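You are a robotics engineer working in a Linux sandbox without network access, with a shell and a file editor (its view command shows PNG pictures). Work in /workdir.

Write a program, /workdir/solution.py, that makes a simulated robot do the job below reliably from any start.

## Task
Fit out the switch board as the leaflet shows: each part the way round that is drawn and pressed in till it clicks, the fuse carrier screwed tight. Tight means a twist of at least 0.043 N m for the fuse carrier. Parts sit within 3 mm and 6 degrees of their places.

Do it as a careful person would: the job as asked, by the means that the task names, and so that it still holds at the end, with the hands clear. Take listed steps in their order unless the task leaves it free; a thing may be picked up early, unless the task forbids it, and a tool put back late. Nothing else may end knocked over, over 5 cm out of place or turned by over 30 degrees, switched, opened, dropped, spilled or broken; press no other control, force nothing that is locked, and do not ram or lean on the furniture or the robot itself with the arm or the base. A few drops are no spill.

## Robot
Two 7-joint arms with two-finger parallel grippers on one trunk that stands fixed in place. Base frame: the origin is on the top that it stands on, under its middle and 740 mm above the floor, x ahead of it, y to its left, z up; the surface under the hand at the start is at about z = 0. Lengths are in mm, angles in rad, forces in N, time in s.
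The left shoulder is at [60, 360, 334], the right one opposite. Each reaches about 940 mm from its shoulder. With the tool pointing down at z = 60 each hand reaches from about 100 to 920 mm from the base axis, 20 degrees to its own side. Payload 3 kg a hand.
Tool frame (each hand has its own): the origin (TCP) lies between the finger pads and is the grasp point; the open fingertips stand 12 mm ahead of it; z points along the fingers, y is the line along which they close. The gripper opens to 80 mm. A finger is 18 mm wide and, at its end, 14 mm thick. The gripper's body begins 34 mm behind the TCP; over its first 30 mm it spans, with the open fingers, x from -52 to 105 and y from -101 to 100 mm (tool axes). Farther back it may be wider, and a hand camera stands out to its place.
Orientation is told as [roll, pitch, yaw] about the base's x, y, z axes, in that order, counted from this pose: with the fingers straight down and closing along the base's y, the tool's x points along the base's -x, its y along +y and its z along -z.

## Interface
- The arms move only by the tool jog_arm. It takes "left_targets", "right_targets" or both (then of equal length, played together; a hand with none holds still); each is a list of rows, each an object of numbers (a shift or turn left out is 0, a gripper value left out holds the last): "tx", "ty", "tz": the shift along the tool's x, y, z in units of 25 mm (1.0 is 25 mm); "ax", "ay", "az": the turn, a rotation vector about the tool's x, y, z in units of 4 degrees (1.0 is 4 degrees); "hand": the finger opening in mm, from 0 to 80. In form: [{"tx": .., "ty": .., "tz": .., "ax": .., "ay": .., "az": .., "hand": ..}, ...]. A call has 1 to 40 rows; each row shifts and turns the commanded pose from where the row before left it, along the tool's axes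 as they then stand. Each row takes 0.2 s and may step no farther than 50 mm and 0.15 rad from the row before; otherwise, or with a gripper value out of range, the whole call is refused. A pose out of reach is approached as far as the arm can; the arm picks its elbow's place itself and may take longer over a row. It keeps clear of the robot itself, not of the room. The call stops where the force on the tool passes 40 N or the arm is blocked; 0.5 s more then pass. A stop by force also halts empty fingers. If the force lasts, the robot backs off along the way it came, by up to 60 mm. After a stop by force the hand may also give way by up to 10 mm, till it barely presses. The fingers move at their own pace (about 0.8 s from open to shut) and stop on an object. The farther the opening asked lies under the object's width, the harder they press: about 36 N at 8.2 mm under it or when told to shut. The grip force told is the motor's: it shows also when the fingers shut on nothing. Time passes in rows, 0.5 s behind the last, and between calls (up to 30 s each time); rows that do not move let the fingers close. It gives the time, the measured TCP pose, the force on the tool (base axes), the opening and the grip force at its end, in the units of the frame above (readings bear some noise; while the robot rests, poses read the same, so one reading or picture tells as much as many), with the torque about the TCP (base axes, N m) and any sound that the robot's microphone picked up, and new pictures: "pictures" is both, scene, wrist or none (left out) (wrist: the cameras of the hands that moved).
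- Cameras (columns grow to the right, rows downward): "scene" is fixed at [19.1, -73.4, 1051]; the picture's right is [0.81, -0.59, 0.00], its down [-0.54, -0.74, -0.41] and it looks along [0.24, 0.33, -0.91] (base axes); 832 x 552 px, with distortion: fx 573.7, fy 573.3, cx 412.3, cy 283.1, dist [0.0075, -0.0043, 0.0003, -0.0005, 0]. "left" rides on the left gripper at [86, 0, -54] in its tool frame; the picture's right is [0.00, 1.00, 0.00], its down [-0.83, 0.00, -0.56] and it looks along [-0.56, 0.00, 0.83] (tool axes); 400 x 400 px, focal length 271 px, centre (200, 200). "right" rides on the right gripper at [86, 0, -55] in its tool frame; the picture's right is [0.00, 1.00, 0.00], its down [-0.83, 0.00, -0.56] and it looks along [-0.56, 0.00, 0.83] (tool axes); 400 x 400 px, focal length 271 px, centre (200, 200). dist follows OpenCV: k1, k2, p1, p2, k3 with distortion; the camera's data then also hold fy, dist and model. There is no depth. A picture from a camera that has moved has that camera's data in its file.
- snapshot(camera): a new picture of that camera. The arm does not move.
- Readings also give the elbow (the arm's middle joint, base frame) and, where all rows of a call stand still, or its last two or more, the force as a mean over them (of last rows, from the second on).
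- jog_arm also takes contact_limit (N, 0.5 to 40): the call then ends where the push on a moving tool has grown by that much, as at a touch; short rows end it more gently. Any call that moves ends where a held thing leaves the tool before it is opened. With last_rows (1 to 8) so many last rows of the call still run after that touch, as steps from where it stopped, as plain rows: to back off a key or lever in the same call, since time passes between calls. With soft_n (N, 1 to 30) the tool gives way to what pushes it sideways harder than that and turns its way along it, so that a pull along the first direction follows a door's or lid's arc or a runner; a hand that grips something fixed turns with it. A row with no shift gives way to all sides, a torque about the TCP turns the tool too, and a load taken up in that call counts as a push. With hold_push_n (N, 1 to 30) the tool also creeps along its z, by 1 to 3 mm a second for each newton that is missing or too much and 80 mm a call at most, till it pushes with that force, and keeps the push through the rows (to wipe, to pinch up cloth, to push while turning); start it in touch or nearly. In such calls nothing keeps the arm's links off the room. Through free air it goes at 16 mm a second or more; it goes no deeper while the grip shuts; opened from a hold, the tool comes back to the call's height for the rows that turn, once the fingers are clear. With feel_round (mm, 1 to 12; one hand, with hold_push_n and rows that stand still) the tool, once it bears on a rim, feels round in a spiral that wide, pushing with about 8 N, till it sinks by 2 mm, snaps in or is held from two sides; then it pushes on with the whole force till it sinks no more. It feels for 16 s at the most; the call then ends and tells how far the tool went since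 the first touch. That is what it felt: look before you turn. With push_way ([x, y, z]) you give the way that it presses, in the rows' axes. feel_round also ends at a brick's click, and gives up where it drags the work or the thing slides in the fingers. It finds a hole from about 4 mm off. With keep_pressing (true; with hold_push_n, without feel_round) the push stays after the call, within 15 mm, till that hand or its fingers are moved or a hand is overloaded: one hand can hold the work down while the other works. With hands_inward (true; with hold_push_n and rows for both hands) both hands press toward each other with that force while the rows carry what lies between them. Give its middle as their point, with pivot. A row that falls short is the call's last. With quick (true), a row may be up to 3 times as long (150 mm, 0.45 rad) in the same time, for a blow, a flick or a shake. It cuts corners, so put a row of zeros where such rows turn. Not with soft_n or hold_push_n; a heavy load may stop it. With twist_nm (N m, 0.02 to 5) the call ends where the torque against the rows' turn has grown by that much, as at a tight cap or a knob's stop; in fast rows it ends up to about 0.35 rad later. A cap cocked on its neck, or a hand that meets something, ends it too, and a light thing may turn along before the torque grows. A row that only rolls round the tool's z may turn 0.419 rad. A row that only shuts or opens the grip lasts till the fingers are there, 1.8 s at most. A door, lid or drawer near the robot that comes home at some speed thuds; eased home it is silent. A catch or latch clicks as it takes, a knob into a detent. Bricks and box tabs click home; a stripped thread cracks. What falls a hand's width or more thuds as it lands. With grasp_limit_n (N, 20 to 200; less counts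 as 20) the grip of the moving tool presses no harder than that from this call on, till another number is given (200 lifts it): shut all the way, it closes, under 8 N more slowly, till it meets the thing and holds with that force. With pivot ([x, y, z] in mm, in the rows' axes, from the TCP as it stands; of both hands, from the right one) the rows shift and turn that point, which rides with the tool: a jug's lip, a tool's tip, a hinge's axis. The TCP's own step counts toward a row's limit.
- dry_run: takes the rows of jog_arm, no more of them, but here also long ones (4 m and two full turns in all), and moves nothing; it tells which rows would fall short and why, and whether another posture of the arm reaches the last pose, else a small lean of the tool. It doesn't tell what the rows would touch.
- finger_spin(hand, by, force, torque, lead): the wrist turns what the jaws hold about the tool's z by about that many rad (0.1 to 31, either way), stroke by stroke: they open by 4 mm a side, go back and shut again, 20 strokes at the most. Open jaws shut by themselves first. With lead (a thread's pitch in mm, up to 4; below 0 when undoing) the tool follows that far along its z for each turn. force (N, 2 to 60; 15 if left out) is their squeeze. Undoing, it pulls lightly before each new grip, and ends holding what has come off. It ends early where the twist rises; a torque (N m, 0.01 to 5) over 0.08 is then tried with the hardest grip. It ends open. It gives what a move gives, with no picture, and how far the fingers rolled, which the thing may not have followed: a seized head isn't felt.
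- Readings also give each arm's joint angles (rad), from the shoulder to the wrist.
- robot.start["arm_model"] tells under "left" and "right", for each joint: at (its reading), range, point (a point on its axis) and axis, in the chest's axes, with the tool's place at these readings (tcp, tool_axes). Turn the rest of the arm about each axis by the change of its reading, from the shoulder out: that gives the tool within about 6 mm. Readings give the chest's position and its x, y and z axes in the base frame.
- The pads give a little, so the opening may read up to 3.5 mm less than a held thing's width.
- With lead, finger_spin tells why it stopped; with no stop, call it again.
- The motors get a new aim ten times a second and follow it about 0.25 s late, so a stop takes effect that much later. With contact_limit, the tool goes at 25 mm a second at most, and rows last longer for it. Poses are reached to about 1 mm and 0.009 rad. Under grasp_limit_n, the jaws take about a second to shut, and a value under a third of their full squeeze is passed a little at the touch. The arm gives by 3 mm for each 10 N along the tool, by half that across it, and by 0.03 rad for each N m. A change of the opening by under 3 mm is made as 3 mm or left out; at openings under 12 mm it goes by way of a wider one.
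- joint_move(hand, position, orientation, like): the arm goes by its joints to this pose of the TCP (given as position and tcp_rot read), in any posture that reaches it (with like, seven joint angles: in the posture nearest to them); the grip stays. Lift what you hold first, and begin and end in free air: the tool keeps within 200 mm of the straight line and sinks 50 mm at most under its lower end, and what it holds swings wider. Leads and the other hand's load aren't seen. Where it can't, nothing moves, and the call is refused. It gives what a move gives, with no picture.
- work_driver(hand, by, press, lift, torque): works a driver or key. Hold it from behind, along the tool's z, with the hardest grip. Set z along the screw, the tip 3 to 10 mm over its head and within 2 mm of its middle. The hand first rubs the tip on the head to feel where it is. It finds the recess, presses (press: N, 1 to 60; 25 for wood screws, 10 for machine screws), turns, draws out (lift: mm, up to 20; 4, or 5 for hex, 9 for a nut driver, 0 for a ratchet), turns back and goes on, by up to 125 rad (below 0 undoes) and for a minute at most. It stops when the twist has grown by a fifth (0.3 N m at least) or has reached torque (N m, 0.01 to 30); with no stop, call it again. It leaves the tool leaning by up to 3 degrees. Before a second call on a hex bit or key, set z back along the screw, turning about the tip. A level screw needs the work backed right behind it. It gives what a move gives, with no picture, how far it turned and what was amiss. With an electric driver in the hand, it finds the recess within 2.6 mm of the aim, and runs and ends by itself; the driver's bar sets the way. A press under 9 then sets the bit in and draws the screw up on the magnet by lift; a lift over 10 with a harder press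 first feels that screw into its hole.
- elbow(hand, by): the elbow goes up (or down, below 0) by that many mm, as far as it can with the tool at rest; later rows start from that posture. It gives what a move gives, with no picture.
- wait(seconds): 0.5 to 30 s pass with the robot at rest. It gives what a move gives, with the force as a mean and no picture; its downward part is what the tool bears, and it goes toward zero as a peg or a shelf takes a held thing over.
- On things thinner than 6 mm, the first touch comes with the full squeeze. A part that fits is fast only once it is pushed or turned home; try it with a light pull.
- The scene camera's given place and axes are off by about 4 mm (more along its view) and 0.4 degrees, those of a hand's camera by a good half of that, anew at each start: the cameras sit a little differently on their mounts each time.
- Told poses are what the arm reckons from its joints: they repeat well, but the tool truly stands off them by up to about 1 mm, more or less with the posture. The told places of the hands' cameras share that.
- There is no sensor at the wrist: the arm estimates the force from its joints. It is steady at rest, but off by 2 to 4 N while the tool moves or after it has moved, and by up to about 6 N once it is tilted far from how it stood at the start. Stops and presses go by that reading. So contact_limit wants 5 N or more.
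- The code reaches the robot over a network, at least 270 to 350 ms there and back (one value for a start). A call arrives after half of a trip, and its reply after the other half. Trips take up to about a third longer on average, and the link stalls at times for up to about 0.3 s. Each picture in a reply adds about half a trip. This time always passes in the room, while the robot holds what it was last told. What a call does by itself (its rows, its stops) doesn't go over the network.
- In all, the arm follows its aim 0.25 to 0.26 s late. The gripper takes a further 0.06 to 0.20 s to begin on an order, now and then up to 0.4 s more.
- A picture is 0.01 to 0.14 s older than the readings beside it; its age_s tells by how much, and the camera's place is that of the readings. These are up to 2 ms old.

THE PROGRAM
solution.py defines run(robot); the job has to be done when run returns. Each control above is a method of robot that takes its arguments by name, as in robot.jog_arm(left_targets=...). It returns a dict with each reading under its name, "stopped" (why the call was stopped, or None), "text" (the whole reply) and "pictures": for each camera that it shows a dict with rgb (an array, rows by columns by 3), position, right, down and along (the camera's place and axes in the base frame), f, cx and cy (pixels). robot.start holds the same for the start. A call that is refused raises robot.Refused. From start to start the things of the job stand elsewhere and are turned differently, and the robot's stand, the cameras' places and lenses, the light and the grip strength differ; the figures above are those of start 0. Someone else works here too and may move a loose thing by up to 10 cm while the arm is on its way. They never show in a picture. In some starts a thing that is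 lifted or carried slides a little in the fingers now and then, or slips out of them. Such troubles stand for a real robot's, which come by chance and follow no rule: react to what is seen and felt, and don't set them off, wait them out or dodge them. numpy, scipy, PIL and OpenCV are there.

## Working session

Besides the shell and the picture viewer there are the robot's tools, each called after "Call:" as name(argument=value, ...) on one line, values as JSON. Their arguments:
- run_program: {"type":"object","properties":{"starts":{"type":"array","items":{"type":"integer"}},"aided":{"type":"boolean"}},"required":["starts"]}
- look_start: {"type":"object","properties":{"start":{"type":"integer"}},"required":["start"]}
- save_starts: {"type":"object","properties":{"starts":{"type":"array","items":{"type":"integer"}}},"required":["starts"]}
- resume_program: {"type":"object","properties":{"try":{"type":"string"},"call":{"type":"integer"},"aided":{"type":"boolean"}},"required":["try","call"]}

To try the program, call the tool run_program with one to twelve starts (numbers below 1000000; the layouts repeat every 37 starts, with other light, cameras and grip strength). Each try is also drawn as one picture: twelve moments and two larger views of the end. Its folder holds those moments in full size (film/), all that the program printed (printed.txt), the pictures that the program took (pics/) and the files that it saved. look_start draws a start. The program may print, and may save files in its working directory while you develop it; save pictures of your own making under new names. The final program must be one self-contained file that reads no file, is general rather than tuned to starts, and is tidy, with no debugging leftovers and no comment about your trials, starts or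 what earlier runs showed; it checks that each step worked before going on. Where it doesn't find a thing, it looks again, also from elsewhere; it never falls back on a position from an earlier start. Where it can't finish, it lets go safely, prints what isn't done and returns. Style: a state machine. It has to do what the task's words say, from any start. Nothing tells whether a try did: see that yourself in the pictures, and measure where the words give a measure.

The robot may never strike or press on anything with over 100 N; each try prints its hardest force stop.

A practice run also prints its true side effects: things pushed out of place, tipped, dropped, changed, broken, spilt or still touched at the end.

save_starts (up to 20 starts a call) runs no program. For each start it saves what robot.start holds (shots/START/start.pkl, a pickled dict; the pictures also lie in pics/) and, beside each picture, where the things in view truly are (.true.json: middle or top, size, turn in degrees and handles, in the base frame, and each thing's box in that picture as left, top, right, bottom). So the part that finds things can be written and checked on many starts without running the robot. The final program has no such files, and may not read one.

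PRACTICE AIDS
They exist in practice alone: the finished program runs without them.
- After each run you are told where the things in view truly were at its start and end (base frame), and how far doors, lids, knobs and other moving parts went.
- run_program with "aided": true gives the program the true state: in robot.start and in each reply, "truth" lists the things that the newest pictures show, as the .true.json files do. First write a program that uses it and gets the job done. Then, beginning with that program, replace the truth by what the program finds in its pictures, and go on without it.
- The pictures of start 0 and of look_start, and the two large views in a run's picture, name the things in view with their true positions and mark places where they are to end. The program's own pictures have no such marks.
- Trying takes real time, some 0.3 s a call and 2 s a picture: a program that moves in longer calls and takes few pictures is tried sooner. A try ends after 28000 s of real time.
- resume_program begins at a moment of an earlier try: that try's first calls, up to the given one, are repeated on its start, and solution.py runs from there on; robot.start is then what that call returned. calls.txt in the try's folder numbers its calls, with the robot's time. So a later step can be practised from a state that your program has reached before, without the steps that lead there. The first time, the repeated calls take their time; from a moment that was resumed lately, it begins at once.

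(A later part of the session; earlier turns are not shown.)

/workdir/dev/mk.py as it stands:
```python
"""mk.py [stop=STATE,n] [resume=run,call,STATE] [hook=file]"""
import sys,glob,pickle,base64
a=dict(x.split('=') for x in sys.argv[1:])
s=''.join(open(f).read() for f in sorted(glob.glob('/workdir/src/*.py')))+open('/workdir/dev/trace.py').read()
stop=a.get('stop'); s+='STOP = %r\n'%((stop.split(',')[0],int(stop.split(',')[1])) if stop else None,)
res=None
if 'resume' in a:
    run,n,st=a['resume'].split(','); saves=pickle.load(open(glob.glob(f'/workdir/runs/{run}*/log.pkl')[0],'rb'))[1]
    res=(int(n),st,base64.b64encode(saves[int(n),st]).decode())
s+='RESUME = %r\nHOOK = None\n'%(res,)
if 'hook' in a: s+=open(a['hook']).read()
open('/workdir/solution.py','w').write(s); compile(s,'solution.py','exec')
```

```bash
cd /workdir && cat src/00_head.py src/10_parts.py src/20_vision.py
```

```text
"""Fits out the modular switch board with two arms, as its leaflet shows.

Lengths are in mm, angles in rad, poses are 4 x 4 matrices in the base frame.
"""
import collections
import copy
import enum
import itertools

import cv2
import numpy as np
from scipy.ndimage import gaussian_filter
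from scipy.optimize import linear_sum_assignment
from scipy.spatial import ConvexHull
from scipy.spatial.transform import Rotation

# ----------------------------------------------------------------------------
# Geometry
# ----------------------------------------------------------------------------

X, Y, Z = np.eye(3)
DEG = np.pi / 180


def shift(x=0.0, y=0.0, z=0.0):
    pose = np.eye(4)
    pose[:3, 3] = x, y, z
    return pose


def turn(axis, angle=1.0):
    pose = np.eye(4)
    pose[:3, :3] = Rotation.from_rotvec(np.multiply(axis, angle)).as_matrix()
    return pose


def frame(x, y, z, origin=(0, 0, 0)):
    pose = np.eye(4)
    pose[:3] = np.column_stack([x, y, z, origin])
    pose[:3, :3] = Rotation.from_matrix(pose[:3, :3]).as_matrix()
    return pose


inv = np.linalg.inv


def apply(pose, points):
    return np.asarray(points, float) @ pose[:3, :3].T + pose[:3, 3]


def norm(vectors):
    return np.linalg.norm(vectors, axis=-1)


def unit(vectors):
    return vectors / np.maximum(norm(vectors), 1e-9)[..., None]


def twist(start, end):
    """Shift and rotation vector from one pose to another, in the first one's axes."""
    step = inv(start) @ end
    return np.r_[step[:3, 3], Rotation.from_matrix(step[:3, :3]).as_rotvec()]


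def moved(pose, step):
    return pose @ shift(*step[:3]) @ turn(step[3:])


def raised(pose, height):
    return shift(z=height) @ pose


def gap(a, b):
    return norm(a[:3, 3] - b[:3, 3])


# ----------------------------------------------------------------------------
# Shapes of the parts. A part's z points out of the board, its y the way of the
# plate's arrow. The origin lies in the face on which the part comes to rest.
# ----------------------------------------------------------------------------

def prism(outline, z0, z1):
    return np.array([(x, y, z) for z in (z0, z1) for x, y in outline], float)


def block(width, length, z0, z1, x=0.0, y=0.0):
    corners = itertools.product((x - width / 2, x + width / 2), (y - length / 2, y + length / 2))
    return prism(list(corners), z0, z1)


def disc(diameter, z0, z1, x=0.0, y=0.0, sides=16):
    angles = np.arange(sides) * 2 * np.pi / sides
    return prism(np.c_[x + diameter / 2 * np.cos(angles), y + diameter / 2 * np.sin(angles)], z0, z1)


class Shape:
    """A union of coloured convex solids, with points sampled along its edges."""

    def __init__(self, solids, spacing=2.0):
        self.solids = solids
        self.colours = np.array([colour for _, colour in solids] + ["table"])
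        self.corners = np.vstack([points for points, _ in solids])
        self.low, self.high = self.corners.min(0), self.corners.max(0)
        self.middle = (self.low + self.high) / 2
        hulls = [ConvexHull(points) for points, _ in solids]
        large = [(solid, hull.volume) for solid, hull in zip(solids, hulls) if hull.volume > 2500]
        self.bulk = np.array([point for (points, _), _ in large for point in points])
        self.telltales = {paint: 0.12 * volume ** (2 / 3) for (_, paint), volume in large}
        planes = [np.unique(hull.equations.round(5) + 0.0, axis=0) for hull in hulls]
        self.first = np.cumsum([0] + [len(p) for p in planes[:-1]])
        self.planes = np.vstack(planes)
        self.owner = np.repeat(np.arange(len(solids)), [len(p) for p in planes])
        self.edges = self.sample_edges(hulls, spacing)

    def sample_edges(self, hulls, spacing):
        """Rows of point, tangent and the two faces' normals; seams are left out."""
        rows, covered = [], 0.5
        for hull in hulls:
            for i, j in np.ndindex(hull.neighbors.shape):
                n1, n2 = hull.equations[[i, hull.neighbors[i, j]], :3]
                a, b = hull.points[np.delete(hull.simplices[i], j)]
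                if i < hull.neighbors[i, j] and n1 @ n2 < 0.9999 and norm(b - a) > 0.3:
                    count, covered = divmod(covered + norm(b - a) / spacing, 1)
                    rows += [np.r_[a + (b - a) * (k + 0.5) / count, unit(b - a), n1, n2] for k in range(int(count))]
        rows = np.array(rows).reshape(-1, 4, 3)
        point, _, n1, n2 = rows.transpose(1, 0, 2)
        own = self.colour_at(point - 0.02 * (n1 + n2))
        beside = [self.colour_at(point + 0.02 * way) for way in (n1 - n2, n2 - n1)]
        return rows[(beside[0] != own) & (beside[1] != own)]

    def colour_at(self, points):
        depth = np.maximum.reduceat(points @ self.planes[:, :3].T + self.planes[:, 3], self.first, axis=1)
        return self.colours[np.where(depth.min(1) < 0, depth.argmin(1), -1)]

    def cast(self, eye, rays):
        """How many ray lengths from the eye each ray meets the shape, and the colour and normal there."""
        rate = rays @ self.planes[:, :3].T
        rate[abs(rate) < 1e-9] = 1e-9
        reach = -(self.planes[:, :3] @ eye + self.planes[:, 3]) / rate
        entries = np.where(rate < 0, reach, 0)
        enter = np.maximum.reduceat(entries, self.first, axis=1)
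        leave = np.minimum.reduceat(np.where(rate > 0, reach, np.inf), self.first, axis=1)
        enter[enter >= leave] = np.inf
        nearest, solid = enter.min(1), enter.argmin(1)
        face = np.where(self.owner == solid[:, None], entries, -1).argmax(1)
        return nearest, self.colours[np.where(np.isfinite(nearest), solid, -1)], self.planes[face, :3]


PITCH, ROW, SLOT = 23.4, 37.0, 40.4
FLANGE, FLANGE_LENGTH = 10.0, 46.0
BODY, BODY_LENGTH = 22.0, 40.0
PLATE_SIZE, PLATE_THICK, RIM = (184.0, 160.0), 8.0, 8.0
BOX_HEIGHT, WALL = 50.0, 12.0
DECK = BOX_HEIGHT + PLATE_THICK
PRINT = 0.1


def module(units, colour, *details):
    width = units * PITCH - 3.4
    body = np.vstack([block(width, BODY_LENGTH, 3 - BODY, 0.4), block(width - 4, BODY_LENGTH - 4, -BODY, 3 - BODY)])
    return Shape([(body, "dark"), (block(units * PITCH - 0.9, FLANGE_LENGTH - 0.6, 0.4, FLANGE), colour), *details])


def switch(colour, mark):
    wedge = np.vstack([block(18, 20, FLANGE, FLANGE + 1, y=10), [(-9, 20, FLANGE + 4), (9, 20, FLANGE + 4)]])
    return module(1, colour, (wedge, colour), (block(18, 20, FLANGE, FLANGE + 1, y=-10), colour),
                  (block(13, 7, FLANGE + 1, FLANGE + 1 + PRINT, y=-13), mark))


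def dot(diameter, x, y):
    return disc(diameter, FLANGE, FLANGE + PRINT, x, y, sides=12), "dark"


def label(width, length, y, colour):
    return block(width, length, FLANGE, FLANGE + PRINT, y=y), colour


def walls(width, length, thick, z0, z1):
    return ([block(width, thick, z0, z1, y=s * (length - thick) / 2) for s in (-1, 1)]
            + [block(thick, length - 2 * thick, z0, z1, x=s * (width - thick) / 2) for s in (-1, 1)])


def back_box():
    lower, upper = walls(*PLATE_SIZE, WALL, 6, BOX_HEIGHT - 3), walls(*PLATE_SIZE, WALL - 2, 6, BOX_HEIGHT)
    solids = [block(*PLATE_SIZE, 0, 6)] + [np.vstack(pair) for pair in zip(lower, upper)]
    return Shape([(solid, "wood") for solid in solids], spacing=5.0)


def grid_plate():
    width, length = PLATE_SIZE
    slot, rib, z0 = SLOT, 3.0, -PLATE_THICK
    side = width / 2 - 3 * PITCH + rib / 2
    border = length / 2 - ROW - slot / 2
    bars = [block(width, 2 * ROW - slot, z0, 0)]
    for s in (-1, 1):
        bars.append(block(width, border, z0, 0, y=s * (length - border) / 2))
        bars += [block(side, slot, z0, 0, x=e * (width - side) / 2, y=s * ROW) for e in (-1, 1)]
        bars += [block(rib, slot, z0, 0, x=s * k * PITCH, y=s * ROW) for k in (-2, -1, 0, 1)]
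    arrow = [prism([(-9, -2), (9, -2), (0, 7)], 0, PRINT), block(6.4, 5, 0, PRINT, y=-4.5)]
    rim = walls(width - 2 * WALL - 1, length - 2 * WALL - 1, 4, z0 - RIM, z0)
    return Shape([(bar, "grey") for bar in rim + bars] + [(part, "red") for part in arrow], spacing=4.0)


SHAPES = {
    "back box": back_box(),
    "grid plate": grid_plate(),
    "white switch": switch("white", "red"),
    "red switch": switch("red", "white"),
    "pilot lamp": module(1, "white", (block(13, 28, FLANGE, FLANGE + 2), "green")),
    "fuse holder": module(1, "dark", dot(6, 0, 0), label(14, 5, -17, "yellow")),
    "charging port": module(1, "blue", label(13, 4, 8, "dark"), label(13, 4, -8, "dark")),
    "socket": module(2, "white", dot(7.5, 0, 11), dot(5.5, -9.5, -11), dot(5.5, 9.5, -11)),
    "fan regulator": module(2, "white", (np.vstack([disc(6, FLANGE, FLANGE + 8), [(0, 0, FLANGE + 11)]]), "steel"),
                            *[dot(1.6 + 0.66 * k, 18 * np.cos((215 - 50 * k) * DEG), 18 * np.sin((215 - 50 * k) * DEG))
                              for k in range(6)]),
    "fuse carrier": Shape([(disc(5, -20, -15), "steel"), (disc(5, -5, 0), "steel"), (disc(15.8, 0, 15), "orange")]),
    "knob": Shape([(disc(27.2, 0, 15, sides=20), "dark")]),
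    "fuse stand": Shape([(block(40, 40, 0, 24), "tan"), (disc(6, 24, 24 + PRINT), "dark")]),
}


OPEN, FINGERTIP = 80.0, 12.0


def finger_solids(opening):
    """The pads, tips and flaring shanks of both fingers, in the tool frame."""
    tip = block(19, 15, -11, FINGERTIP, y=opening / 2 + 7)
    shank = np.vstack([block(19, 6, -11, -10, y=opening / 2 + 12), block(23, 26, -34, -25, y=opening / 2 + 14)])
    return [points * (1, side, 1) for points in (tip, shank) for side in (-1, 1)]


def finger_pads():
    """The dark pads of the open fingers, without the edges of their grooved faces."""
    pads = Shape([(block(17.4, 9.5, -5.3, 9.7, y=side * (OPEN + 9.5) / 2), "dark") for side in (-1, 1)]
                 + [(block(17, 1, -6, -5.3, y=side * (OPEN / 2 + 8.6)), "white") for side in (-1, 1)], spacing=0.7)
    _, y, z = pads.edges[:, 0].T
    pads.edges = pads.edges[(abs(y) > OPEN / 2 + 3) & (z > -5.4) & ((z > -5.2) | (abs(y) < OPEN / 2 + 8.3))]
    return pads


PADS = finger_pads()


# ----------------------------------------------------------------------------
# Pictures
# ----------------------------------------------------------------------------

# The tints that each paint passes through: lit, shaded, then in gloss or bounced light.
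# A tint is three logarithms relative to the bench: brightness, red to green, blue to green.
PAINTS = {
    "table": ((0.2, 0.01, -0.01), (-0.55, 0.03, -0.03), (-0.3, -0.07, 0.07), (0.1, -0.06, 0.06)),
    "wood": ((-0.08, 0.06, 0.0), (-1.05, 0.23, -0.3), (-1.6, 0.1, 0.0), (-2.3, 0.0, 0.14)),
    "tan": ((0.4, -0.01, -0.17), (-0.65, 0.09, -0.3)),
    "dark": ((-0.3, -0.23, 0.23), (-1.4, -0.11, 0.09), (-1.9, 0.0, 0.0), (-1.15, 0.02, -0.03)),
    "grey": ((0.5, -0.25, 0.25), (-0.6, -0.2, 0.18)),
    "steel": ((0.6, -0.2, 0.18), (-0.1, -0.19, 0.15)),
    "white": ((0.95, -0.22, 0.2), (-0.1, -0.16, 0.13), (0.3, -0.22, 0.2)),
    "red": ((0.1, 0.8, 0.17), (-0.75, 0.95, -0.05)),
    "blue": ((0.15, -0.6, 0.75), (-0.85, -0.45, 0.68)),
    "green": ((-0.2, -0.85, -0.35), (-0.95, -0.72, -0.55), (-0.85, -0.65, -0.22), (0.1, -0.45, 0.05)),
    "orange": ((0.3, 0.39, -0.55), (-0.6, 0.47, -0.8), (-1.05, 0.5, -0.86), (-0.1, 0.38, -0.45)),
    "yellow": ((0.4, -0.07, -0.65), (-0.7, 0.0, -0.58)),
}


def tints(rgb):
    logs = np.log(rgb + 6.0)
    return np.stack([np.log(rgb.mean(-1) + 6.0), logs[..., 0] - logs[..., 1], logs[..., 2] - logs[..., 1]], -1)


def likeness(tint, paint):
    """How well tints match a paint in any light, from 0 to 1."""
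    stops = np.float32(PAINTS[paint])
    vivid = norm(stops[:2, 1:].mean(0) - (-0.2, 0.18))
    spread = np.float32([0.17, *[0.05 + 0.16 * max(vivid - 0.3, 0)] * 2])
    squares = np.inf
    for start, end in zip(stops, stops[1:]):
        offset, span = (tint - start) / spread, (end - start) / spread
        offset -= np.clip(offset @ span / (span @ span), 0, 1)[..., None] * span
        squares = np.minimum(squares, (offset ** 2).sum(-1))
    return (1 + squares / 6) ** -2.5


def sample(image, pixels):
    """An image's values at an array of (column, row) places; 0 outside."""
    return cv2.remap(image, np.float32(pixels), None, cv2.INTER_LINEAR)


def fill_hull(image, pixels, value):
    cv2.fillConvexPoly(image, cv2.convexHull(np.int32(np.clip(pixels, -2000, 2000) * 16)), value, shift=4)


class View:
    """One picture of a hand's camera."""

    def __init__(self, hand, picture):
        self.hand, self.tool, self.opening = hand, hand.pose, hand.opening
        self.told = frame(picture["right"], picture["down"], picture["along"], picture["position"])
        self.focal, self.centre = picture["f"], np.array([picture["cx"], picture["cy"]]) - 0.5
        self.image = cv2.GaussianBlur(np.float32(picture["rgb"]), (0, 0), 0.7)
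        self.clear = np.ones(self.image.shape[:2], np.float32)
        self.depth = self.explained = self.open = None

    @property
    def camera(self):
        return self.told @ self.hand.mount

    @property
    def eye(self):
        return self.camera[:3, 3]

    def project(self, points):
        local = apply(inv(self.camera), points)
        return local[..., :2] / np.maximum(local[..., 2:], 1.0) * self.focal + self.centre

    def behind(self, *solids):
        """This picture without what convex solids hide."""
        mask, view = np.ones_like(self.clear), copy.copy(self)
        for points in solids:
            fill_hull(mask, self.project(points), 0)
        view.clear = self.clear * cv2.erode(mask, np.ones((5, 5)))
        return view

    def behind_fingers(self):
        return self.behind(*[apply(self.tool, points) for points in finger_solids(self.opening)])

    def against(self, things, furniture):
        """This picture with the depth of what each pixel should show, how well it does, and where no furniture is."""
        view, size = copy.copy(self), self.clear.shape
        pixels = np.indices(size).reshape(2, -1)[::-1].T
        rays = unit(np.c_[(pixels - self.centre) / self.focal, np.ones(len(pixels))]) @ self.camera[:3, :3].T
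        depth, paints = self.eye[2] / np.maximum(-rays[:, 2], 0.01), np.full(len(rays), "table", "U8")
        for thing in things:
            met = np.flatnonzero(thing.obstacle().hides(self.eye + rays * depth[:, None], self.eye))
            for some in np.array_split(met, len(met) // 3000 + 1):
                reach, paint, _ = thing.shape.cast(apply(inv(thing.pose), self.eye), rays[some] @ thing.pose[:3, :3])
                nearer = reach < depth[some]
                depth[some[nearer]], paints[some[nearer]] = reach[nearer], paint[nearer]
        tint, paints = self.tints(), paints.reshape(size)
        covered = np.any([box.hides(self.eye + rays * depth[:, None], self.eye) for box in furniture], 0)
        view.depth = np.float32(depth.reshape(size))
        view.open = self.clear * ~covered.reshape(size)
        view.explained = np.max([likeness(tint, paint) * cv2.dilate(np.uint8(paints == paint), np.ones((3, 3)))
                                 for paint in PAINTS], 0)
        return view

    def tints(self):
        return tints(self.image) - np.float32(self.hand.bench)

    def shows(self, points):
        return sample(self.clear, self.project(points)[None])[0] > 0.99

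    def tints_at(self, points):
        """Tints relative to the bench at a grid of points, and which of them are in sight."""
        pixels = self.project(points)
        return tints(sample(self.image, pixels)) - np.float32(self.hand.bench), sample(self.clear, pixels) > 0.99

    def shows_bench(self, place):
        tint, _ = self.tints_at(place + np.array([[X, -X, Y, -Y]]) * 3)
        return likeness(tint, "table").min() > 0.4

    def shade(self, paints, upward):
        """The colours that faces of these paints should have, by how far they face upward."""
        lit, shaded = np.array([PAINTS[paint][:2] for paint in paints]).reshape(-1, 2, 3).transpose(1, 0, 2)
        tint = shaded + (lit - shaded) * np.clip(upward, 0, 1)[:, None] + self.hand.bench
        ratios = np.exp(tint[:, [1, 1, 2]] * (1, 0, 1))
        return ratios / ratios.mean(1, keepdims=True) * np.exp(tint[:, :1])


def bench_tint(views):
    """The tint of the bench before the robot, as one camera sees it."""
    points = np.stack(np.broadcast_arrays(np.arange(140, 430, 4.0)[:, None], np.arange(-330, 360, 4.0), 0.0), -1)
    pixels = [view.project(points) for view in views]
    tint = np.vstack([tints(sample(view.image, at))[sample(view.clear, at) > 0.99] for view, at in zip(views, pixels)])
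    warmth = tint[:, 1] - tint[:, 2]
    return np.median(tint[abs(warmth - np.percentile(warmth, 60)) < 0.13], 0)


def calibrate(hand, views):
    """Learns how a hand's camera sees the bench, and from the finger pads how it sits on its mount."""
    hand.bench, hand.mount = bench_tint(views), np.eye(4)
    view = copy.copy(views[0])
    view.image, view.clear = np.median([each.image for each in views], 0), np.ones_like(view.clear)
    starts = [view.tool @ shift(x, y) for x in (-5, 0, 5) for y in (-3, 3)]
    pose, _ = best_fit(PADS, starts, [view], (8, 8, 8, 1e-4, 1e-4, 1e-4), view.tool, (14, 9, 5, 3, 2, 2), "white")
    pose, support = fit(PADS, pose, [view], (3, 3, 3, 0.003, 0.003, 0.003), view.tool, (2, 2), "white")
    if support > 0.45:
        hand.mount = inv(view.told) @ view.tool @ inv(pose) @ view.told


def find_edges(shape, pose, view, reach, backdrop):
    """For each edge point in sight: where it is, how far off it shows (px), how clearly, and px per mm of shift."""
    eye = apply(inv(pose), view.eye)
    point, tangent, n1, n2 = shape.edges.transpose(1, 0, 2)
    rays = point - eye
    across = unit(np.cross(rays, tangent))
    sharp = ((n1 * n2).sum(1) < 0.8) | ((rays * n1).sum(1) * (rays * n2).sum(1) < 0)
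    chosen = sharp & view.shows(apply(pose, point)) & (abs((unit(rays) * tangent).sum(1)) < 0.95)
    chosen[chosen] = shape.cast(eye, rays[chosen])[0] > 1 - 0.15 / norm(rays[chosen])
    point, across, rays = point[chosen], across[chosen], rays[chosen]
    if not len(point):
        return np.zeros((0, 3)), np.zeros(0), np.zeros(0), np.zeros((0, 3))
    colours, outline = [], False
    for side in (-0.3, 0.3):
        depth, paints, normals = shape.cast(eye, rays + side * across)
        missed = np.isinf(depth)
        colours.append(view.shade(np.where(missed, backdrop or "table", paints),
                                  np.where(missed, 0.75, normals @ pose[2, :3])))
        outline = outline | missed
    step = colours[1] - colours[0]
    hue = colours[1] / colours[1].mean(1, keepdims=True) - colours[0] / colours[0].mean(1, keepdims=True)
    step = np.where((outline & (norm(hue) > 0.55))[:, None], 50 * hue, step)
    unsure = (outline & (backdrop is None)) | (norm(step) < 15)
    useful = outline | ~unsure
    places = apply(pose, point)
    pixels = view.project(places)
    rates = np.stack([view.project(places + 0.01 * axis) - pixels for axis in (X, Y, Z)], 1) / 0.01
    along = unit(np.einsum("ni,nij->nj", tangent[chosen] @ pose[:3, :3].T, rates))
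    normal = along[:, ::-1] * (-1, 1)
    normal *= np.sign(np.einsum("ni,nij,nj->n", across @ pose[:3, :3].T, rates, normal))[:, None]
    offsets = np.arange(-reach - 1, reach + 1.01, 0.5)
    line = pixels[:, None] + normal[:, None] * offsets[:, None]
    profile = sum(sample(view.image, line + k * along[:, None]) for k in (-1, 0, 1)) / 3
    slope = profile[:, 2:] - profile[:, :-2]
    slope = np.where(unsure[:, None], norm(slope), (slope * unit(step)[:, None]).sum(-1))
    before, middle, after, offsets = slope[:, :-2], slope[:, 1:-1], slope[:, 2:], offsets[2:-2]
    peaks = np.where((middle >= before) & (middle > after), np.maximum(middle, 0), 0)
    best = np.arange(len(peaks)), (peaks * np.exp(-(offsets / reach) ** 2)).argmax(1)
    fine = 0.25 * (before - after)[best] / np.minimum((before - 2 * middle + after)[best], -1e-6)
    useful &= sample(view.clear, line).min(1) > 0.99
    found = (places, offsets[best[1]] + np.clip(fine, -0.25, 0.25), np.minimum(peaks[best] / 12, 1) ** 2,
             np.einsum("nij,nj->ni", rates, normal))
    return tuple(values[useful] for values in found)


def fit(shape, guess, views, slack, axes=np.eye(4), reaches=(6, 4, 3, 2, 2, 1.5, 1.5), backdrop="table"):
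    """The pose near a guess whose edges match the pictures, and the share of edges that do.

    slack tells how far the guess may be off along and about the given axes.
    """
    pivot = axes.copy()
    pivot[:3, 3] = apply(guess, shape.middle)
    stiffness, change, pose, support = 1 / np.square(slack), np.zeros(6), guess, 0.0
    for reach in reaches:
        found = [find_edges(shape, pose, view, reach, backdrop) for view in views]
        places, offsets, clearness, rates = (np.concatenate(column) for column in zip(*found))
        if len(places) < 8:
            return guess, 0.0
        rates = rates @ pivot[:3, :3]
        jacobian = np.c_[rates, np.cross(apply(inv(pivot), places) - change[:3], rates)]
        step = np.zeros(6)
        for scale in (reach / 2, reach / 3, reach / 4):
            weighted = jacobian.T * clearness / (1 + ((offsets - jacobian @ step) / scale) ** 2)
            step = np.linalg.solve(weighted @ jacobian + np.diag(stiffness), weighted @ offsets - stiffness * change)
        change += step
        pose = moved(pivot, change) @ inv(pivot) @ guess
        support = np.mean((abs(offsets - jacobian @ step) < 0.8) & (clearness > 0.1))
    return pose, support


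def best_fit(shape, guesses, *arguments, **options):
    return max((fit(shape, guess, *arguments, **options) for guess in guesses), key=lambda result: result[1])


def rate_guesses(guesses, views, cell, surround, offsets=np.zeros((1, 3)), radius=40.0):
    """How well painted (shape, pose) guesses, shifted by each offset, match the pictures.

    Gives the matching area in mm^2 (less what contradicts), and the area of each guess.
    surround tells how much it counts that the backdrop shows round a guess.
    """
    middle = np.mean([apply(pose, shape.middle) for shape, pose in guesses], 0)
    paints = ["table", *sorted({paint for shape, _ in guesses for _, paint in shape.solids})]
    half = int(radius / cell)
    wide = half + int(norm(offsets).max() / cell) + 1
    scores, areas = np.zeros((len(guesses), len(offsets))), np.zeros(len(guesses))
    for view in views:
        ahead = unit(middle - view.eye)
        right = unit(np.cross(view.camera[:3, 1], ahead))
        sight, distance = frame(right, np.cross(ahead, right), ahead, view.eye), norm(middle - view.eye)
        steps = np.arange(-wide, wide + 1) * cell
        patch = apply(sight, np.stack(np.broadcast_arrays(steps, steps[:, None], distance), -1))
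        tint, seen = view.tints_at(patch)
        likes = np.array([likeness(tint, paint) for paint in paints])
        if view.explained is not None:
            likes[0] = sample(view.explained, view.project(patch))
            seen &= sample(view.depth, view.project(patch)) > distance - 10
        likes /= np.maximum(likes.max(0), 0.25)
        gains = likes - likes[0] - (1 - np.maximum(likes, likes[0])) / 2
        gains[0] = surround * (likes[0] - 1)
        windows = np.lib.stride_tricks.sliding_window_view(np.float32(gains * seen), (2 * half + 1,) * 2, (1, 2))
        column, row = np.round(offsets @ sight[:3, :2] / cell).astype(int).T + wide - half
        labels = np.zeros((len(guesses), 2 * half + 1, 2 * half + 1), np.uint8)
        for label, (shape, pose) in zip(labels, guesses):
            placing = inv(sight) @ pose
            height = inv(placing)[2, 3]
            for points, paint in sorted(shape.solids, key=lambda solid: -abs(solid[0][:, 2].mean() - height)):
                local = apply(placing, points)
                fill_hull(label, local[:, :2] / local[:, 2:] * distance / cell + half, paints.index(paint) + 1)
            label[(cv2.dilate(label, np.ones((2 * round(3 / cell) + 1,) * 2)) > 0) & (label == 0)] = 1
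        for k, window in enumerate(windows):
            scores += np.float32(labels == k + 1).reshape(len(labels), -1) @ window[row, column].reshape(len(row), -1).T
        areas += (labels > 1).sum((1, 2))
    return scores * cell ** 2 / len(views), areas * cell ** 2 / len(views)
```

```bash
cd /workdir && python3 dev/mk.py && cp -r src dev/src_035 && cat src/25_room.py
```

```text
# ----------------------------------------------------------------------------
# What lies on the bench
# ----------------------------------------------------------------------------

class Obstacle:
    """A box with rounded edges."""

    def __init__(self, pose, half, rounding=0.0):
        self.pose, self.half, self.rounding = pose, np.asarray(half, float), rounding

    @classmethod
    def between(cls, low, high, rounding=0.0, pose=np.eye(4)):
        return cls(pose @ shift(*np.add(low, high) / 2), np.subtract(high, low) / 2, rounding)

    def distance(self, points):
        beyond = abs((points - self.pose[:3, 3]) @ self.pose[:3, :3]) - self.half
        return norm(np.maximum(beyond, 0)) + np.minimum(beyond.max(-1), 0) - self.rounding

    def hides(self, points, eye):
        """Whether it stands between the eye and each point."""
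        start, half = apply(inv(self.pose), eye), self.half + 0.8 * self.rounding
        rays = (points - eye) @ self.pose[:3, :3] + 1e-9
        near, far = (-start - np.sign(rays) * half) / rays, (-start + np.sign(rays) * half) / rays
        return np.maximum(near.max(-1), 0) < np.minimum(far.min(-1), 1)

    def corners(self):
        return apply(self.pose, np.array(list(itertools.product((-1, 1), repeat=3))) * self.half)


def robot_body(shoulders):
    """The camera mast and the arms' feet, with the berth that the robot gives them."""
    parts = [Obstacle.between((0, 0, -50), (0, 0, 20), 52), Obstacle.between((-80, -25, 85), (70, 25, 106), 2),
             Obstacle.between((-2000, -20, 100), (15, 20, 2000), 14)]
    for x, y, _ in shoulders:
        parts += [Obstacle.between((x, y, -50), (x, y, 220), 101),
                  Obstacle.between((x - 150, y - 92, -50), (x + 25, y + 92, 22), 4),
                  Obstacle.between((x - 150, y - 70, 0), (x, y + 70, 130), 14)]
    return parts


def leaflet(foot, width=420.0):
    """An A3 sheet that leans back from the middle of its foot."""
    return Obstacle.between((0, -width / 2, -170), (300, width / 2, 0), pose=foot @ turn(Y, -63.5 * DEG))


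class Thing:
    """One part of the job, and where it was seen last.

    It is sure once its face has been seen from near by, and askew if it lies or leans on something else.
    """

    def __init__(self, kind, pose):
        self.kind, self.shape, self.pose, self.sure, self.askew = kind, SHAPES[kind], pose, False, False

    @property
    def middle(self):
        return apply(self.pose, self.shape.middle)

    def obstacle(self):
        return Obstacle.between(self.shape.low, self.shape.high, pose=self.pose)

    def pieces(self):
        return [Obstacle.between(points.min(0), points.max(0), pose=self.pose) for points, _ in self.shape.solids]

    def follow(self, views, least):
        """Refines its pose; tells whether the pictures show it there."""
        guess = self.pose if self.askew else rested(self.shape, self.pose, self.middle)
        slack, backdrop = ((3, 3, 2, 0.04, 0.04, 0.1), None) if self.askew else (ON_BENCH, "table")
        options = {"reaches": (8, 6, 4, 3, 2, 1.5, 1.5), "backdrop": backdrop}
        pose, match = fit(self.shape, guess, views, slack, **options)
        if self.kind in BIG_PARTS[1:] and match < 0.68:
            slots_off = [guess, *[pose @ shift(k * PITCH) for k in (-2, -1, 1, 2)]]
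            pose, match = best_fit(self.shape, slots_off, views, slack, **options)
        if self.kind in SMALL_PARTS and not self.askew:
            _, match, pose = max(examine(lookalikes(self.kind), pose, views).values(), key=lambda found: found.match)
            pose = nearest([pose @ spin for spin in spins(4)], guess)
        if match > least:
            self.pose = pose
        return match > least


Finding = collections.namedtuple("Finding", "score match pose")
ON_BENCH, ANYHOW = (6, 6, 0.3, 0.002, 0.002, 0.2), (6, 6, 6, 0.2, 0.2, 0.2)
BIG_PARTS = ["back box", "grid plate", "board"]
MODULES = ["white switch"] * 4 + ["fan regulator", "socket", "red switch", "pilot lamp", "fuse holder", "charging port"]
SMALL_PARTS = MODULES + ["fuse carrier", "knob", "fuse stand"]
LOOKALIKES = [("white switch", "pilot lamp"), ("socket", "fan regulator"), ("red switch",), ("charging port",),
              ("fuse holder",), ("knob",), ("fuse carrier",), ("fuse stand",)]
MODULE_RESTS = [np.eye(4), turn(Y, -86 * DEG), turn(X, 83 * DEG), turn(X, np.pi)]
WAYS_ROUND = {"socket": 4, "fan regulator": 4, "white switch": 2, "red switch": 2, "fuse holder": 2}
RESTS = {"knob": [np.eye(4), turn(Y, -np.pi / 2)], "fuse carrier": [turn(Y, -np.pi / 2), turn(X, np.pi)],
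         "fuse stand": [np.eye(4)]}


def lookalikes(kind):
    return next((group for group in LOOKALIKES if kind in group), ())


def rested(shape, rotation, place):
    """The pose of a shape, turned so, that lies on the bench with its middle over a place."""
    x, y, _ = apply(rotation, shape.middle)
    return shift(place[0] - x, place[1] - y, -apply(rotation, shape.corners)[:, 2].min()) @ rotation


def spins(count):
    return [turn(Z, 2 * np.pi * k / count) for k in range(count)]


def nearest(poses, other):
    """The pose that is turned most like another."""
    return min(poses, key=lambda pose: norm(twist(pose, other)[3:]))


def tell_apart(kinds, pose, views, surround=0.0):
    """For each of some parts with one outline: (score, quality, pose) of the way round that fits best."""
    guesses = [(kind, pose @ spin) for kind in kinds for spin in spins(WAYS_ROUND.get(kind, 1))]
    scores, areas = rate_guesses([(SHAPES[kind], pose) for kind, pose in guesses], views, 0.6, surround)
    return {guesses[i][0]: (scores[i, 0], scores[i, 0] / areas[i], guesses[i][1]) for i in np.argsort(scores[:, 0])}


def face_match(shape, pose, view):
    """How well the markings on a module's face match a picture, whatever shadows lie on it: from -1 to 1."""
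    x, y = np.meshgrid(np.arange(shape.low[0] + 2, shape.high[0] - 2, 0.5), np.arange(-20.5, 20.6, 0.5))
    points, eye = np.stack([x, y, np.full_like(x, FLANGE)], -1), apply(inv(pose), view.eye)
    paints = shape.cast(eye, points.reshape(-1, 3) - eye)[1]
    drawn = np.reshape([PAINTS[paint][0] for paint in paints], points.shape)
    shown, seen = view.tints_at(apply(pose, points))
    details = [gaussian_filter(tint, (1, 1, 0)) - gaussian_filter(tint, (12, 12, 0)) for tint in (drawn, shown)]
    drawn, shown = (unit((detail[seen] * (0.5, 1, 1)).ravel()) for detail in details)
    return drawn @ shown


def bore_down(pose, views):
    """The knob's pose, turned end for end if need be so that its black bore lies in its underside."""
    rings = np.array([disc(diameter, 0, 0)[:16] for diameter in (3, 17)])
    vote, flipped = 0.0, pose @ shift(z=15) @ turn(X, np.pi)
    for view, (side, underside) in itertools.product(views, ((1, pose), (-1, flipped))):
        tint, seen = view.tints_at(apply(underside, rings))
        facing = max(-underside[:3, 2] @ unit(view.eye - underside[:3, 3]) - 0.2, 0)
        vote += side * seen.all() * facing * (np.diff(np.median(tint[..., 0], 1))[0] - 0.25) / gap(view.camera, pose)
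    return pose if vote >= 0 else rested(SHAPES["knob"], flipped, apply(pose, 7.5 * Z))


def along_fuse(pose, views):
    """The carrier's pose, turned about its cap if need be to where the pictures show the fuse's thin grey streak."""
    cap, votes = shift(*apply(pose, 7.5 * Z)), np.zeros(72)
    poses = np.array([cap @ spin @ inv(cap) @ pose for spin in spins(len(votes))])
    fuses = np.array([apply(each, np.outer(np.arange(-19.5, -3, 1.5), Z)) for each in poses])
    for view in views:
        beside = 6 * unit(np.cross(poses[:, None, :3, 2], fuses - view.eye))
        tint, seen = (np.array(lines) for lines in zip(*[view.tints_at(fuses + k * beside) for k in (0, -1, 1)]))
        grey = tint[..., 2] - tint[..., 1]
        votes += (np.clip(grey[0] - np.maximum(grey[1:].max(0), -0.1) - 0.04, 0, 0.25) * seen.all(0)).sum(1)
    return poses[votes.argmax()] if votes.max() > 1.5 * votes[0] + 0.2 else pose


def examine(kinds, guess, views, surround=0.0):
    """For each of some parts with one outline: how its paints and its edges match, and its pose."""
    findings = {}
    guess = along_fuse(guess, views) if "fuse carrier" in kinds else guess
    for kind, (score, quality, pose) in tell_apart(kinds, guess, views, surround).items():
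        shape = SHAPES[kind]
        pose = rested(shape, pose, apply(pose, shape.middle))
        pose, support = fit(shape, pose, views, ON_BENCH, reaches=(4, 3, 2, 1.5, 1.5))
        findings[kind] = Finding(score * (1 + support), min(1.25 * support, (support + quality) / 2),
                                 bore_down(pose, views) if kind == "knob" else pose)
    return findings


def identify(place, views, span=15.0):
    """What may lie near a place: the best finding for each kind of part."""
    steps = np.arange(-span - 16, span + 17, 2.0)
    patch = np.stack(np.broadcast_arrays(place[0] + steps, place[1] + steps[:, None], 12.0), -1)
    seen = [view.tints_at(patch) for view in views]
    area = {paint: 4 * max(((likeness(tint, paint) > np.maximum(likeness(tint, "table"), 0.3)) & clear).sum()
                           for tint, clear in seen) for paint in PAINTS}
    guesses = []
    for group in LOOKALIKES:
        shape = SHAPES[group[0]]
        if all(area[paint] > least for paint, least in shape.telltales.items()):
            for rest in RESTS.get(group[0], MODULE_RESTS):
                yaws = np.arange(0, 180 if abs(rest[2, 2]) > 0.9 else 360, 15) * DEG
                guesses += [(group, rested(shape, turn(Z, yaw) @ rest, place)) for yaw in yaws]
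    if not guesses:
        return {}
    steps = np.arange(-span, span + 1, 2.0)
    offsets = np.array([(x, y, 0) for x in steps for y in steps])
    scores, areas = rate_guesses([(SHAPES[group[0]], pose) for group, pose in guesses], views, 1.8, 0.6, offsets)
    best, results = scores.max(1) * (scores.max(1) > np.maximum(0.7 * scores.max(), 0.15 * areas)), {}
    for _ in range(4):
        i = best.argmax()
        if best[i] <= 0:
            break
        group, pose = guesses[i]
        for k, (kinds, other) in enumerate(guesses):
            if kinds == group and np.allclose(other[2], pose[2]):
                best[k] *= 0.9 if norm(twist(other, pose)[3:]) > 0.6 else 0
        pose = shift(*offsets[scores[i].argmax()]) @ pose
        pose, _ = fit(SHAPES[group[0]], pose, views, ON_BENCH, reaches=(4, 3, 2))
        for kind, found in examine(group, pose, views, 0.6).items():
            if found.score > results.get(kind, (0,))[0]:
                results[kind] = found
    return results


def identify_askew(kind, place, views):
    """The best finding for a part that lies anyhow near a place."""
    shape, ranks = SHAPES[kind], np.arange(100)
    rotations = [turn(Z, 2.4 * k) @ turn(Y, np.arccos(1 - (k + 0.5) / 50)) @ turn(Z, spin * DEG)
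                 for k in ranks for spin in (range(0, 180, 20) if kind in MODULES else [0])]
    guesses = [(shape, shift(*place) @ rotation @ shift(*-shape.middle)) for rotation in rotations]
    offsets = np.array(list(itertools.product(np.arange(-12, 13, 3.0), repeat=3)))
    scores, _ = rate_guesses(guesses, views, 2.0, 0.4, offsets)
    fits = [fit(shape, shift(*offsets[scores[i].argmax()]) @ guesses[i][1], views, ANYHOW, backdrop=None)
            for i in np.argsort(-scores.max(1))[:16]]
    scores, areas = rate_guesses([(shape, pose) for pose, _ in fits], views, 0.8, 0.4)
    return max((Finding(score * support, (support + score / area) / 2, pose)
                for (pose, support), score, area in zip(fits, scores[:, 0], areas)), key=lambda found: found.score)


def best_of(results):
    return max(results, key=lambda kind: results[kind][0])


class Chart:
    """Pictures laid flat on a level plane over the bench."""

    CELL = 3.0
    XS, YS = np.arange(-30, 720, CELL), np.arange(-500, 960, CELL)

    def __init__(self, views, height, screens=()):
        self.points = np.stack(np.broadcast_arrays(self.XS[:, None], self.YS, height), -1)
        self.tints, self.seen = (np.array(layers) for layers in zip(*[view.tints_at(self.points) for view in views]))
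        for view, seen in zip(views, self.seen):
            behind = view.eye + (self.points - view.eye) * view.eye[2] / (view.eye[2] - height)
            for screen in screens:
                seen[seen] = ~screen.hides(behind[seen], view.eye)
        self.known = self.seen.any(0)

    def like(self, paint):
        values = np.zeros(self.seen.shape, np.float32)
        values[self.seen] = likeness(self.tints[self.seen], paint)
        return values

    def mean(self, values):
        return np.float32((values * self.seen).sum(0) / np.maximum(self.seen.sum(0), 1))

    def values_at(self, values, points):
        return sample(np.float32(values), (points[..., 1::-1] - (self.YS[0], self.XS[0])) / self.CELL)

    def bare(self):
        """Where any picture shows the bench."""
        table = self.like("table")
        shares = table / np.maximum(np.maximum(table, self.like("tan")), 0.4)
        return np.max([cv2.GaussianBlur(share, (0, 0), 0.8) for share in shares], 0) > 0.6

    def search(self, values, pattern, radius, yaws):
        """The best match of a turned pattern at each cell, from -1 to 1, and its turn."""
        steps = np.arange(-int(radius / self.CELL), int(radius / self.CELL) + 1) * self.CELL
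        x, y = np.meshgrid(steps, steps, indexing="ij")
        scores = []
        for yaw in yaws:
            weights = np.float32(pattern(x * np.cos(yaw) + y * np.sin(yaw), y * np.cos(yaw) - x * np.sin(yaw)))
            weights /= 2 * np.where(weights > 0, weights[weights > 0].sum(), -weights[weights < 0].sum())
            scores.append(cv2.filter2D(np.float32(values), -1, weights, borderType=cv2.BORDER_CONSTANT))
        return np.max(scores, 0), yaws[np.argmax(scores, 0)]

    def peaks(self, scores, least, apart):
        """Cells of the best scores, best first."""
        scores = scores.copy()
        while scores.max() > least:
            cell = np.unravel_index(scores.argmax(), scores.shape)
            yield cell
            scores[norm(self.points - self.points[cell]) < apart] = least


def beyond_plate(u, v):
    return np.maximum(abs(u) - PLATE_SIZE[0] / 2, abs(v) - PLATE_SIZE[1] / 2)


def locate(shape, chart, values, pattern, views, height, tilts=(np.eye(4),), slack=ON_BENCH):
    """The pose of the box, the plate or the board among the likely places in a chart, or None."""
    scores, yaws = chart.search(values, pattern, 135, np.arange(0, 180, 3) * DEG)
    found = []
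    for cell in itertools.islice(chart.peaks(scores, 0.1, 15), 4):
        guess = shift(*chart.points[cell][:2], height) @ turn(Z, yaws[cell])
        near = [view for view in views if view.shows(apply(guess, shape.corners)).mean() > 0.2]
        if near:
            found += [fit(shape, guess @ tilt @ half, near, slack) for tilt in tilts for half in spins(2)]
    pose, support = max(found, key=lambda result: result[1], default=(None, 0))
< truncated lines 291-304 >
...return locate(SHAPES["back box"], chart, (2.0 * shaded - 1) * chart.known, rim, views, 0)


def find_plate(shape, views, height, **options):
    """Finds the plate, loose or fitted, by its grey face at this height."""
    chart, top = Chart(views, height), DECK * (shape is not SHAPES["grid plate"])

    def face(u, v):
        beyond = beyond_plate(u, v)
        slots = (abs(abs(v) - ROW) < BODY_LENGTH / 2) & (abs(u) < 3 * PITCH)
        return np.where(beyond < 0, ~slots, -1.0 * (beyond < 10))

    grey = (chart.tints[..., 0] > -0.1) & (chart.tints[..., 1] - chart.tints[..., 2] < -0.28)
    pose = locate(shape, chart, chart.mean(2.0 * grey - 1), face, views, height - top, **options)
    return None if pose is None else arrow_way(raised(pose, top), views) @ shift(z=-top)


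def find_loose_plate(views):
    """Finds the plate on the bench, or else lying or leaning on the box."""
    shape, thick = SHAPES["grid plate"], PLATE_THICK + RIM
    tilts = [turn(X, a * DEG) @ turn(Y, b * DEG) for a in (-14, 0, 14) for b in (-14, 0, 14)]
    searches = itertools.chain([find_plate(shape, views, thick)], (
        find_plate(shape, views, thick + lift, tilts=tilts, slack=ANYHOW) for lift in (BOX_HEIGHT, 30, 12)))
    return next((pose for pose in searches if pose is not None), None)


def arrow_way(pose, views):
    """The plate's pose, turned if need be so that its y runs the way of the arrow: the head is the wider end."""
    x, y = np.meshgrid(np.arange(-10, 10.1, 0.5), np.arange(-8, 8.1, 0.5))
    points = np.stack([x, y, np.full_like(x, PRINT / 2)], -1)
    arrow = 1.0 * (SHAPES["grid plate"].colour_at(points.reshape(-1, 3)) == "red").reshape(x.shape)
    vote = 0.0
    for view in views:
        tint, seen = view.tints_at(apply(pose, points))
        vote += seen.all() * (tint[..., 1] * (arrow - arrow[::-1])).sum() / gap(view.camera, pose) ** 3
    return pose if vote >= 0 else pose @ turn(Z, np.pi)


class Room:
    """What stands where, and how far the board is fitted out."""

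    def __init__(self, shoulders, camera):
        self.body = robot_body(shoulders)
        self.walls = [Obstacle.between((725, -2000, 0), (2000, 2000, 2000)), Obstacle(shift(*camera), (0, 0, 0), 90),
                      Obstacle.between((-2000, -2000, 0), (2000, -610, 2000)),
                      Obstacle.between((-2000, -2000, 0), (-350, 2000, 2000))]
        self.leaflets = [leaflet(shift(440), 3000)]
        self.neighbour = Obstacle.between((0, -600, 0), (725, 2000, 115))
        self.edge = self.base = None
        self.things, self.clutter, self.bumps, self.fallen = [], [], [], set()
        self.done = 0

    @property
    def steps(self):
        """The leaflet's steps that are still to do."""
        return STEPS[self.done:]

    def furniture(self):
        return self.body + self.walls + self.leaflets + [self.neighbour] + self.clutter

    def obstacles(self, ignore=()):
        """All that is in the way; piece by piece if a thing that lies on something else is to be taken."""
        finely = any(thing.askew for thing in ignore)
        return self.furniture() + [box for thing in self.things if thing not in ignore
                                   for box in (thing.pieces() if finely else [thing.obstacle()])]

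    def chart_furniture(self, views):
        """Finds the leaflets and the edge to the neighbouring bench."""
        chart = Chart(views, 0.0, self.body + [thing.obstacle() for thing in self.things])
        bare = chart.bare()
        shares = bare.sum(0) / np.maximum(chart.known.sum(0), 1)
        ends = chart.YS[(shares < 0.12) & (chart.known.sum(0) > 60) & (chart.YS > 300)]
        self.edge = edge = ends[0] if len(ends) else chart.YS[-1]
        self.neighbour = Obstacle.between((0, edge + 85, 0), (725, 2000, 115))
        self.leaflets = [leaflet(shift(430, edge + 1100), 2000)]

        def foot(u, v):
            before, beside = (u < 0) & (u > -15), (u > 0) & (u < 70) & (abs(v) < 240)
            return np.where(abs(v) < 210, ((u > 0) & (u < 50)) - 1.0 * before, -0.7 * beside)

        chart.known[:, chart.YS > edge - 10] = False
        scores, yaws = chart.search(chart.known * (1 - 2.0 * bare), foot, 240, np.arange(-8, 8.1, 1) * DEG)
        seen = cv2.blur(np.float32(chart.known), (int(420 / chart.CELL), 3), borderType=cv2.BORDER_CONSTANT)
        scores *= (abs(chart.points[..., 0] - 500) < 110) * (chart.points[..., 1] < edge) / np.maximum(seen, 0.3) ** 0.5
        offsets = np.arange(-450, 451, chart.CELL)
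        band = np.stack(np.broadcast_arrays(np.arange(8, 40, chart.CELL)[:, None], offsets, 0.0), -1)
        for cell in chart.peaks(scores, 0.36, 400):
            line = shift(*chart.points[cell]) @ turn(Z, yaws[cell])
            covered = chart.values_at(chart.known * (1 - 4.0 * bare), apply(line, band)).mean(0)
            fits = np.convolve(covered, np.ones(int(420 / chart.CELL)), "same") - abs(offsets) / 200
            self.leaflets.append(leaflet(line @ shift(y=offsets[fits.argmax()])))

    def screens(self):
        """What may hide a small part from a camera."""
        return self.body + self.leaflets + [thing.obstacle() for thing in self.things if thing.kind in BIG_PARTS]

    def in_sight(self, place, views, count):
        """The nearest of the pictures that show a place and its surroundings."""
        ring = place + 22 * np.array([X, -X, Y, -Y, 0.5 * Z])
        ranked = []
        for view in views:
            free = view.shows(ring) & ~np.any([screen.hides(ring, view.eye) for screen in self.screens()], 0)
            if free[-1] and free.sum() >= 3:
                ranked.append((norm(view.eye - place) + 150 * (~free).sum(), view))
        return [view for _, view in sorted(ranked, key=lambda pair: pair[0])[:count]]

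    def past_screens(self, view, thing):
        """A picture without the big things that hide some of a small one."""
        corners = thing.obstacle().corners()
        return view.behind(*[other.obstacle().corners() for other in self.things if other.kind in BIG_PARTS
                             and other is not thing and other.obstacle().hides(corners, view.eye).sum() > 1
                             and thing.kind in SMALL_PARTS])

    def read_face(self, thing, view):
        """Settles a module's kind and way round by its face; a lookalike that bore that name takes the other."""
        wanted = [step.kind for step in self.steps]
        readings = [(face_match(SHAPES[kind], thing.pose @ spin, view), kind, thing.pose @ spin)
                    for kind in lookalikes(thing.kind) if kind in wanted and kind in MODULES
                    for spin in spins(WAYS_ROUND.get(kind, 1))]
        match, kind, pose = max(readings, key=lambda reading: reading[0], default=(0, None, None))
        if match > 0.5:
            twins = [other for other in self.things if other.kind == kind != thing.kind]
            if len(twins) >= wanted.count(kind):
                other = min(twins, key=lambda twin: twin.sure)
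                other.kind, other.shape, other.sure = thing.kind, thing.shape, False
            thing.kind, thing.shape, thing.pose, thing.sure = kind, SHAPES[kind], pose, True

    def plausible(self, results):
        """Those findings that match well enough and lie in nothing else."""
        return {kind: found for kind, found in results.items() if found.match > 0.4 and all(
            screen.distance(Thing(kind, found.pose).middle) + screen.rounding / 4 > 3 for screen in self.screens())}

    def near(self, place):
        """The things that may have been moved from, or to, a place; all of them if none is given."""
        return [thing for thing in self.things if place is None or thing.obstacle().distance(place) < 120]

    def find_big_parts(self, views, held, place=None):
        """Follows the box and the plate, or the board that they make, and looks for them afresh where that fails."""
        joined = self.base is not None and self.base.kind == "board"
        for kind in ["board"] if joined else BIG_PARTS[:2]:
            thing = next((thing for thing in self.things + held if thing.kind == kind), None)
            if thing is not None:
                good = [view for view in views if view.shows(apply(thing.pose, thing.shape.corners)).mean() > 0.5]
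                if thing not in self.near(place) or not good or thing.follow(good, 0.5):
                    continue
            if kind == "back box":
                pose = find_box(views)
            else:
                pose = find_plate(self.base.shape, views, DECK) if joined else find_loose_plate(views)
            if pose is None:
                continue
            if thing is None:
                thing = self.base if joined else Thing(kind, pose)
                self.things.append(thing)
            thing.pose = nearest([pose @ spin for spin in spins(2)], thing.pose) if self.done > 1 else pose
            thing.askew = abs(pose - rested(thing.shape, pose, thing.middle)).max() > 4 or pose[2, 2] < 0.999
            self.base = self.base if kind == "grid plate" else thing

    def find_small_parts(self, views, held, place=None):
        """Drops the parts that are gone from their places and looks for all that are missing."""
        for thing in self.near(place):
            good = [view for view in self.in_sight(thing.middle, views, 3) if norm(view.eye - thing.middle) < 400]
            if thing.kind in SMALL_PARTS and good and not thing.follow(good, 0.33):
                doubted = place is not None and norm((thing.middle - place)[:2]) < 30
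                if doubted or any(view.shows_bench(thing.middle) for view in good):
                    self.things.remove(thing)
        others = self.chart_parts(views, self.missing(held), place)
        for kind in self.fallen & set(self.missing(held)):
            self.find_fallen(kind, views)
        return others

    def missing(self, held):
        known = collections.Counter(each.kind for each in self.things + held + STEPS[:self.done])
        return list((collections.Counter(SMALL_PARTS) - known).elements())

    def find_fallen(self, kind, views):
        """Looks for a part in any pose on or beside the other things, where its paints show unexplained."""
        views = [view.against(self.things, self.furniture()) for view in views]
        spans = (20, 670), (-480, self.edge), (6, 96)
        points = np.stack(np.meshgrid(*[np.arange(*span, 4.0) for span in spans]), -1)
        flat, votes = points.reshape(len(points), -1, 3), np.zeros(points.shape[:3], np.float32)
        for view in views:
            alike = np.max([likeness(view.tints(), paint) for paint in SHAPES[kind].telltales], 0)
            strange, pixels = np.float32(alike > view.explained + 0.1), view.project(flat)
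            seen = (sample(view.open, pixels) > 0.99) & (sample(view.depth, pixels) > norm(flat - view.eye))
            votes += (seen * (sample(strange, pixels) - 0.35)).reshape(votes.shape)
        votes = gaussian_filter(votes, 1.5)
        points, votes = points[votes > 0.2], votes[votes > 0.2]
        votes *= np.min([thing.obstacle().distance(points) for thing in self.things], 0) < 22
        for box in self.furniture() + [thing.obstacle() for thing in self.things if thing.kind in SMALL_PARTS]:
            votes[box.distance(points) < 4] = 0
        findings = []
        while len(findings) < 5 and votes.any():
            place = points[votes.argmax()]
            votes[norm(points - place) < 22] = 0
            near = [view for view in views if view.shows(place[None])[0]
                    and sample(view.depth, view.project(place[None, None]))[0, 0] > norm(place - view.eye)]
            if len(near) > 1:
                findings.append(identify_askew(kind, place, sorted(near, key=lambda view: norm(place - view.eye))[:3]))
        findings = [found for found in findings if found.match > 0.4 and self.has_space(Thing(kind, found.pose))]
        found = max(findings, key=lambda found: found.score, default=None)
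        if found:
            self.things.append(Thing(kind, found.pose))
            self.things[-1].askew = True

    def has_space(self, thing):
        """Whether a thing would stick neither in the bench nor in another."""
        spokes = apply(thing.pose, thing.shape.bulk) - thing.middle
        core = thing.middle + np.vstack([share * spokes for share in (0, 0.4, 0.75)])
        return core[:, 2].min() > 0 and all((other.shape.colour_at(apply(inv(other.pose), core)) == "table").all()
                                            for other in self.things)

    def chart_parts(self, views, kinds, place=None):
        """Adds those of the wanted small parts that the pictures show; gives the boxes round all else."""
        chart = Chart(views, 10.0, self.screens())
        x, y = chart.points[..., 0], chart.points[..., 1]
        taken = chart.known & ~chart.bare() & (y < self.edge - 5) & (x > 20) & (x < 670)
        for thing in self.things:
            taken &= thing.obstacle().distance(chart.points) > 8
        blobs = cv2.GaussianBlur(np.float32(taken), (0, 0), 2.5) - 0.6 * cv2.GaussianBlur(np.float32(taken), (0, 0), 9)
        blobs *= (y > -420) & (place is None or norm(chart.points - place) < 260)
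        sightings = []
        for cell in chart.peaks(blobs, 0.12, 34):
            near = self.in_sight(chart.points[cell], views, 3)
            results = self.plausible(identify(chart.points[cell], near)) if near else {}
            if results:
                kind = best_of(results)
                sightings.append((results[kind].score, Thing(kind, results[kind].pose).middle, results))
        places, distinct = [thing.middle for thing in self.things], []
        for _, middle, results in sorted(sightings, key=lambda sighting: -sighting[0]):
            if all(norm(middle - other) > 28 for other in places):
                places.append(middle)
                distinct.append(results)
        values = np.array([[results[kind].score * results[kind].match ** 2 if kind in results else 0 for kind in kinds]
                           for results in distinct]).reshape(len(distinct), len(kinds))
        for i, j in zip(*linear_sum_assignment(values, maximize=True)):
            if values[i, j] > 0:
                self.things.append(Thing(kinds[j], distinct[i][kinds[j]].pose))
                taken &= self.things[-1].obstacle().distance(chart.points) > 12
                self.clutter = [box for box in self.clutter if box.distance(self.things[-1].middle) > 0
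                                or box.half.max() > 40 or kinds[j] in self.fallen]
        count, labels = cv2.connectedComponents(cv2.morphologyEx(np.uint8(taken), cv2.MORPH_OPEN, np.ones((3, 3))))
        boxes = [cv2.minAreaRect(np.float32(chart.points[labels == label][:, :2])) for label in range(1, count)]
        return [Obstacle(shift(*middle) @ turn(Z, angle * DEG), (*np.add(size, 4) / 2, 22))
                for middle, size, angle in boxes]
```

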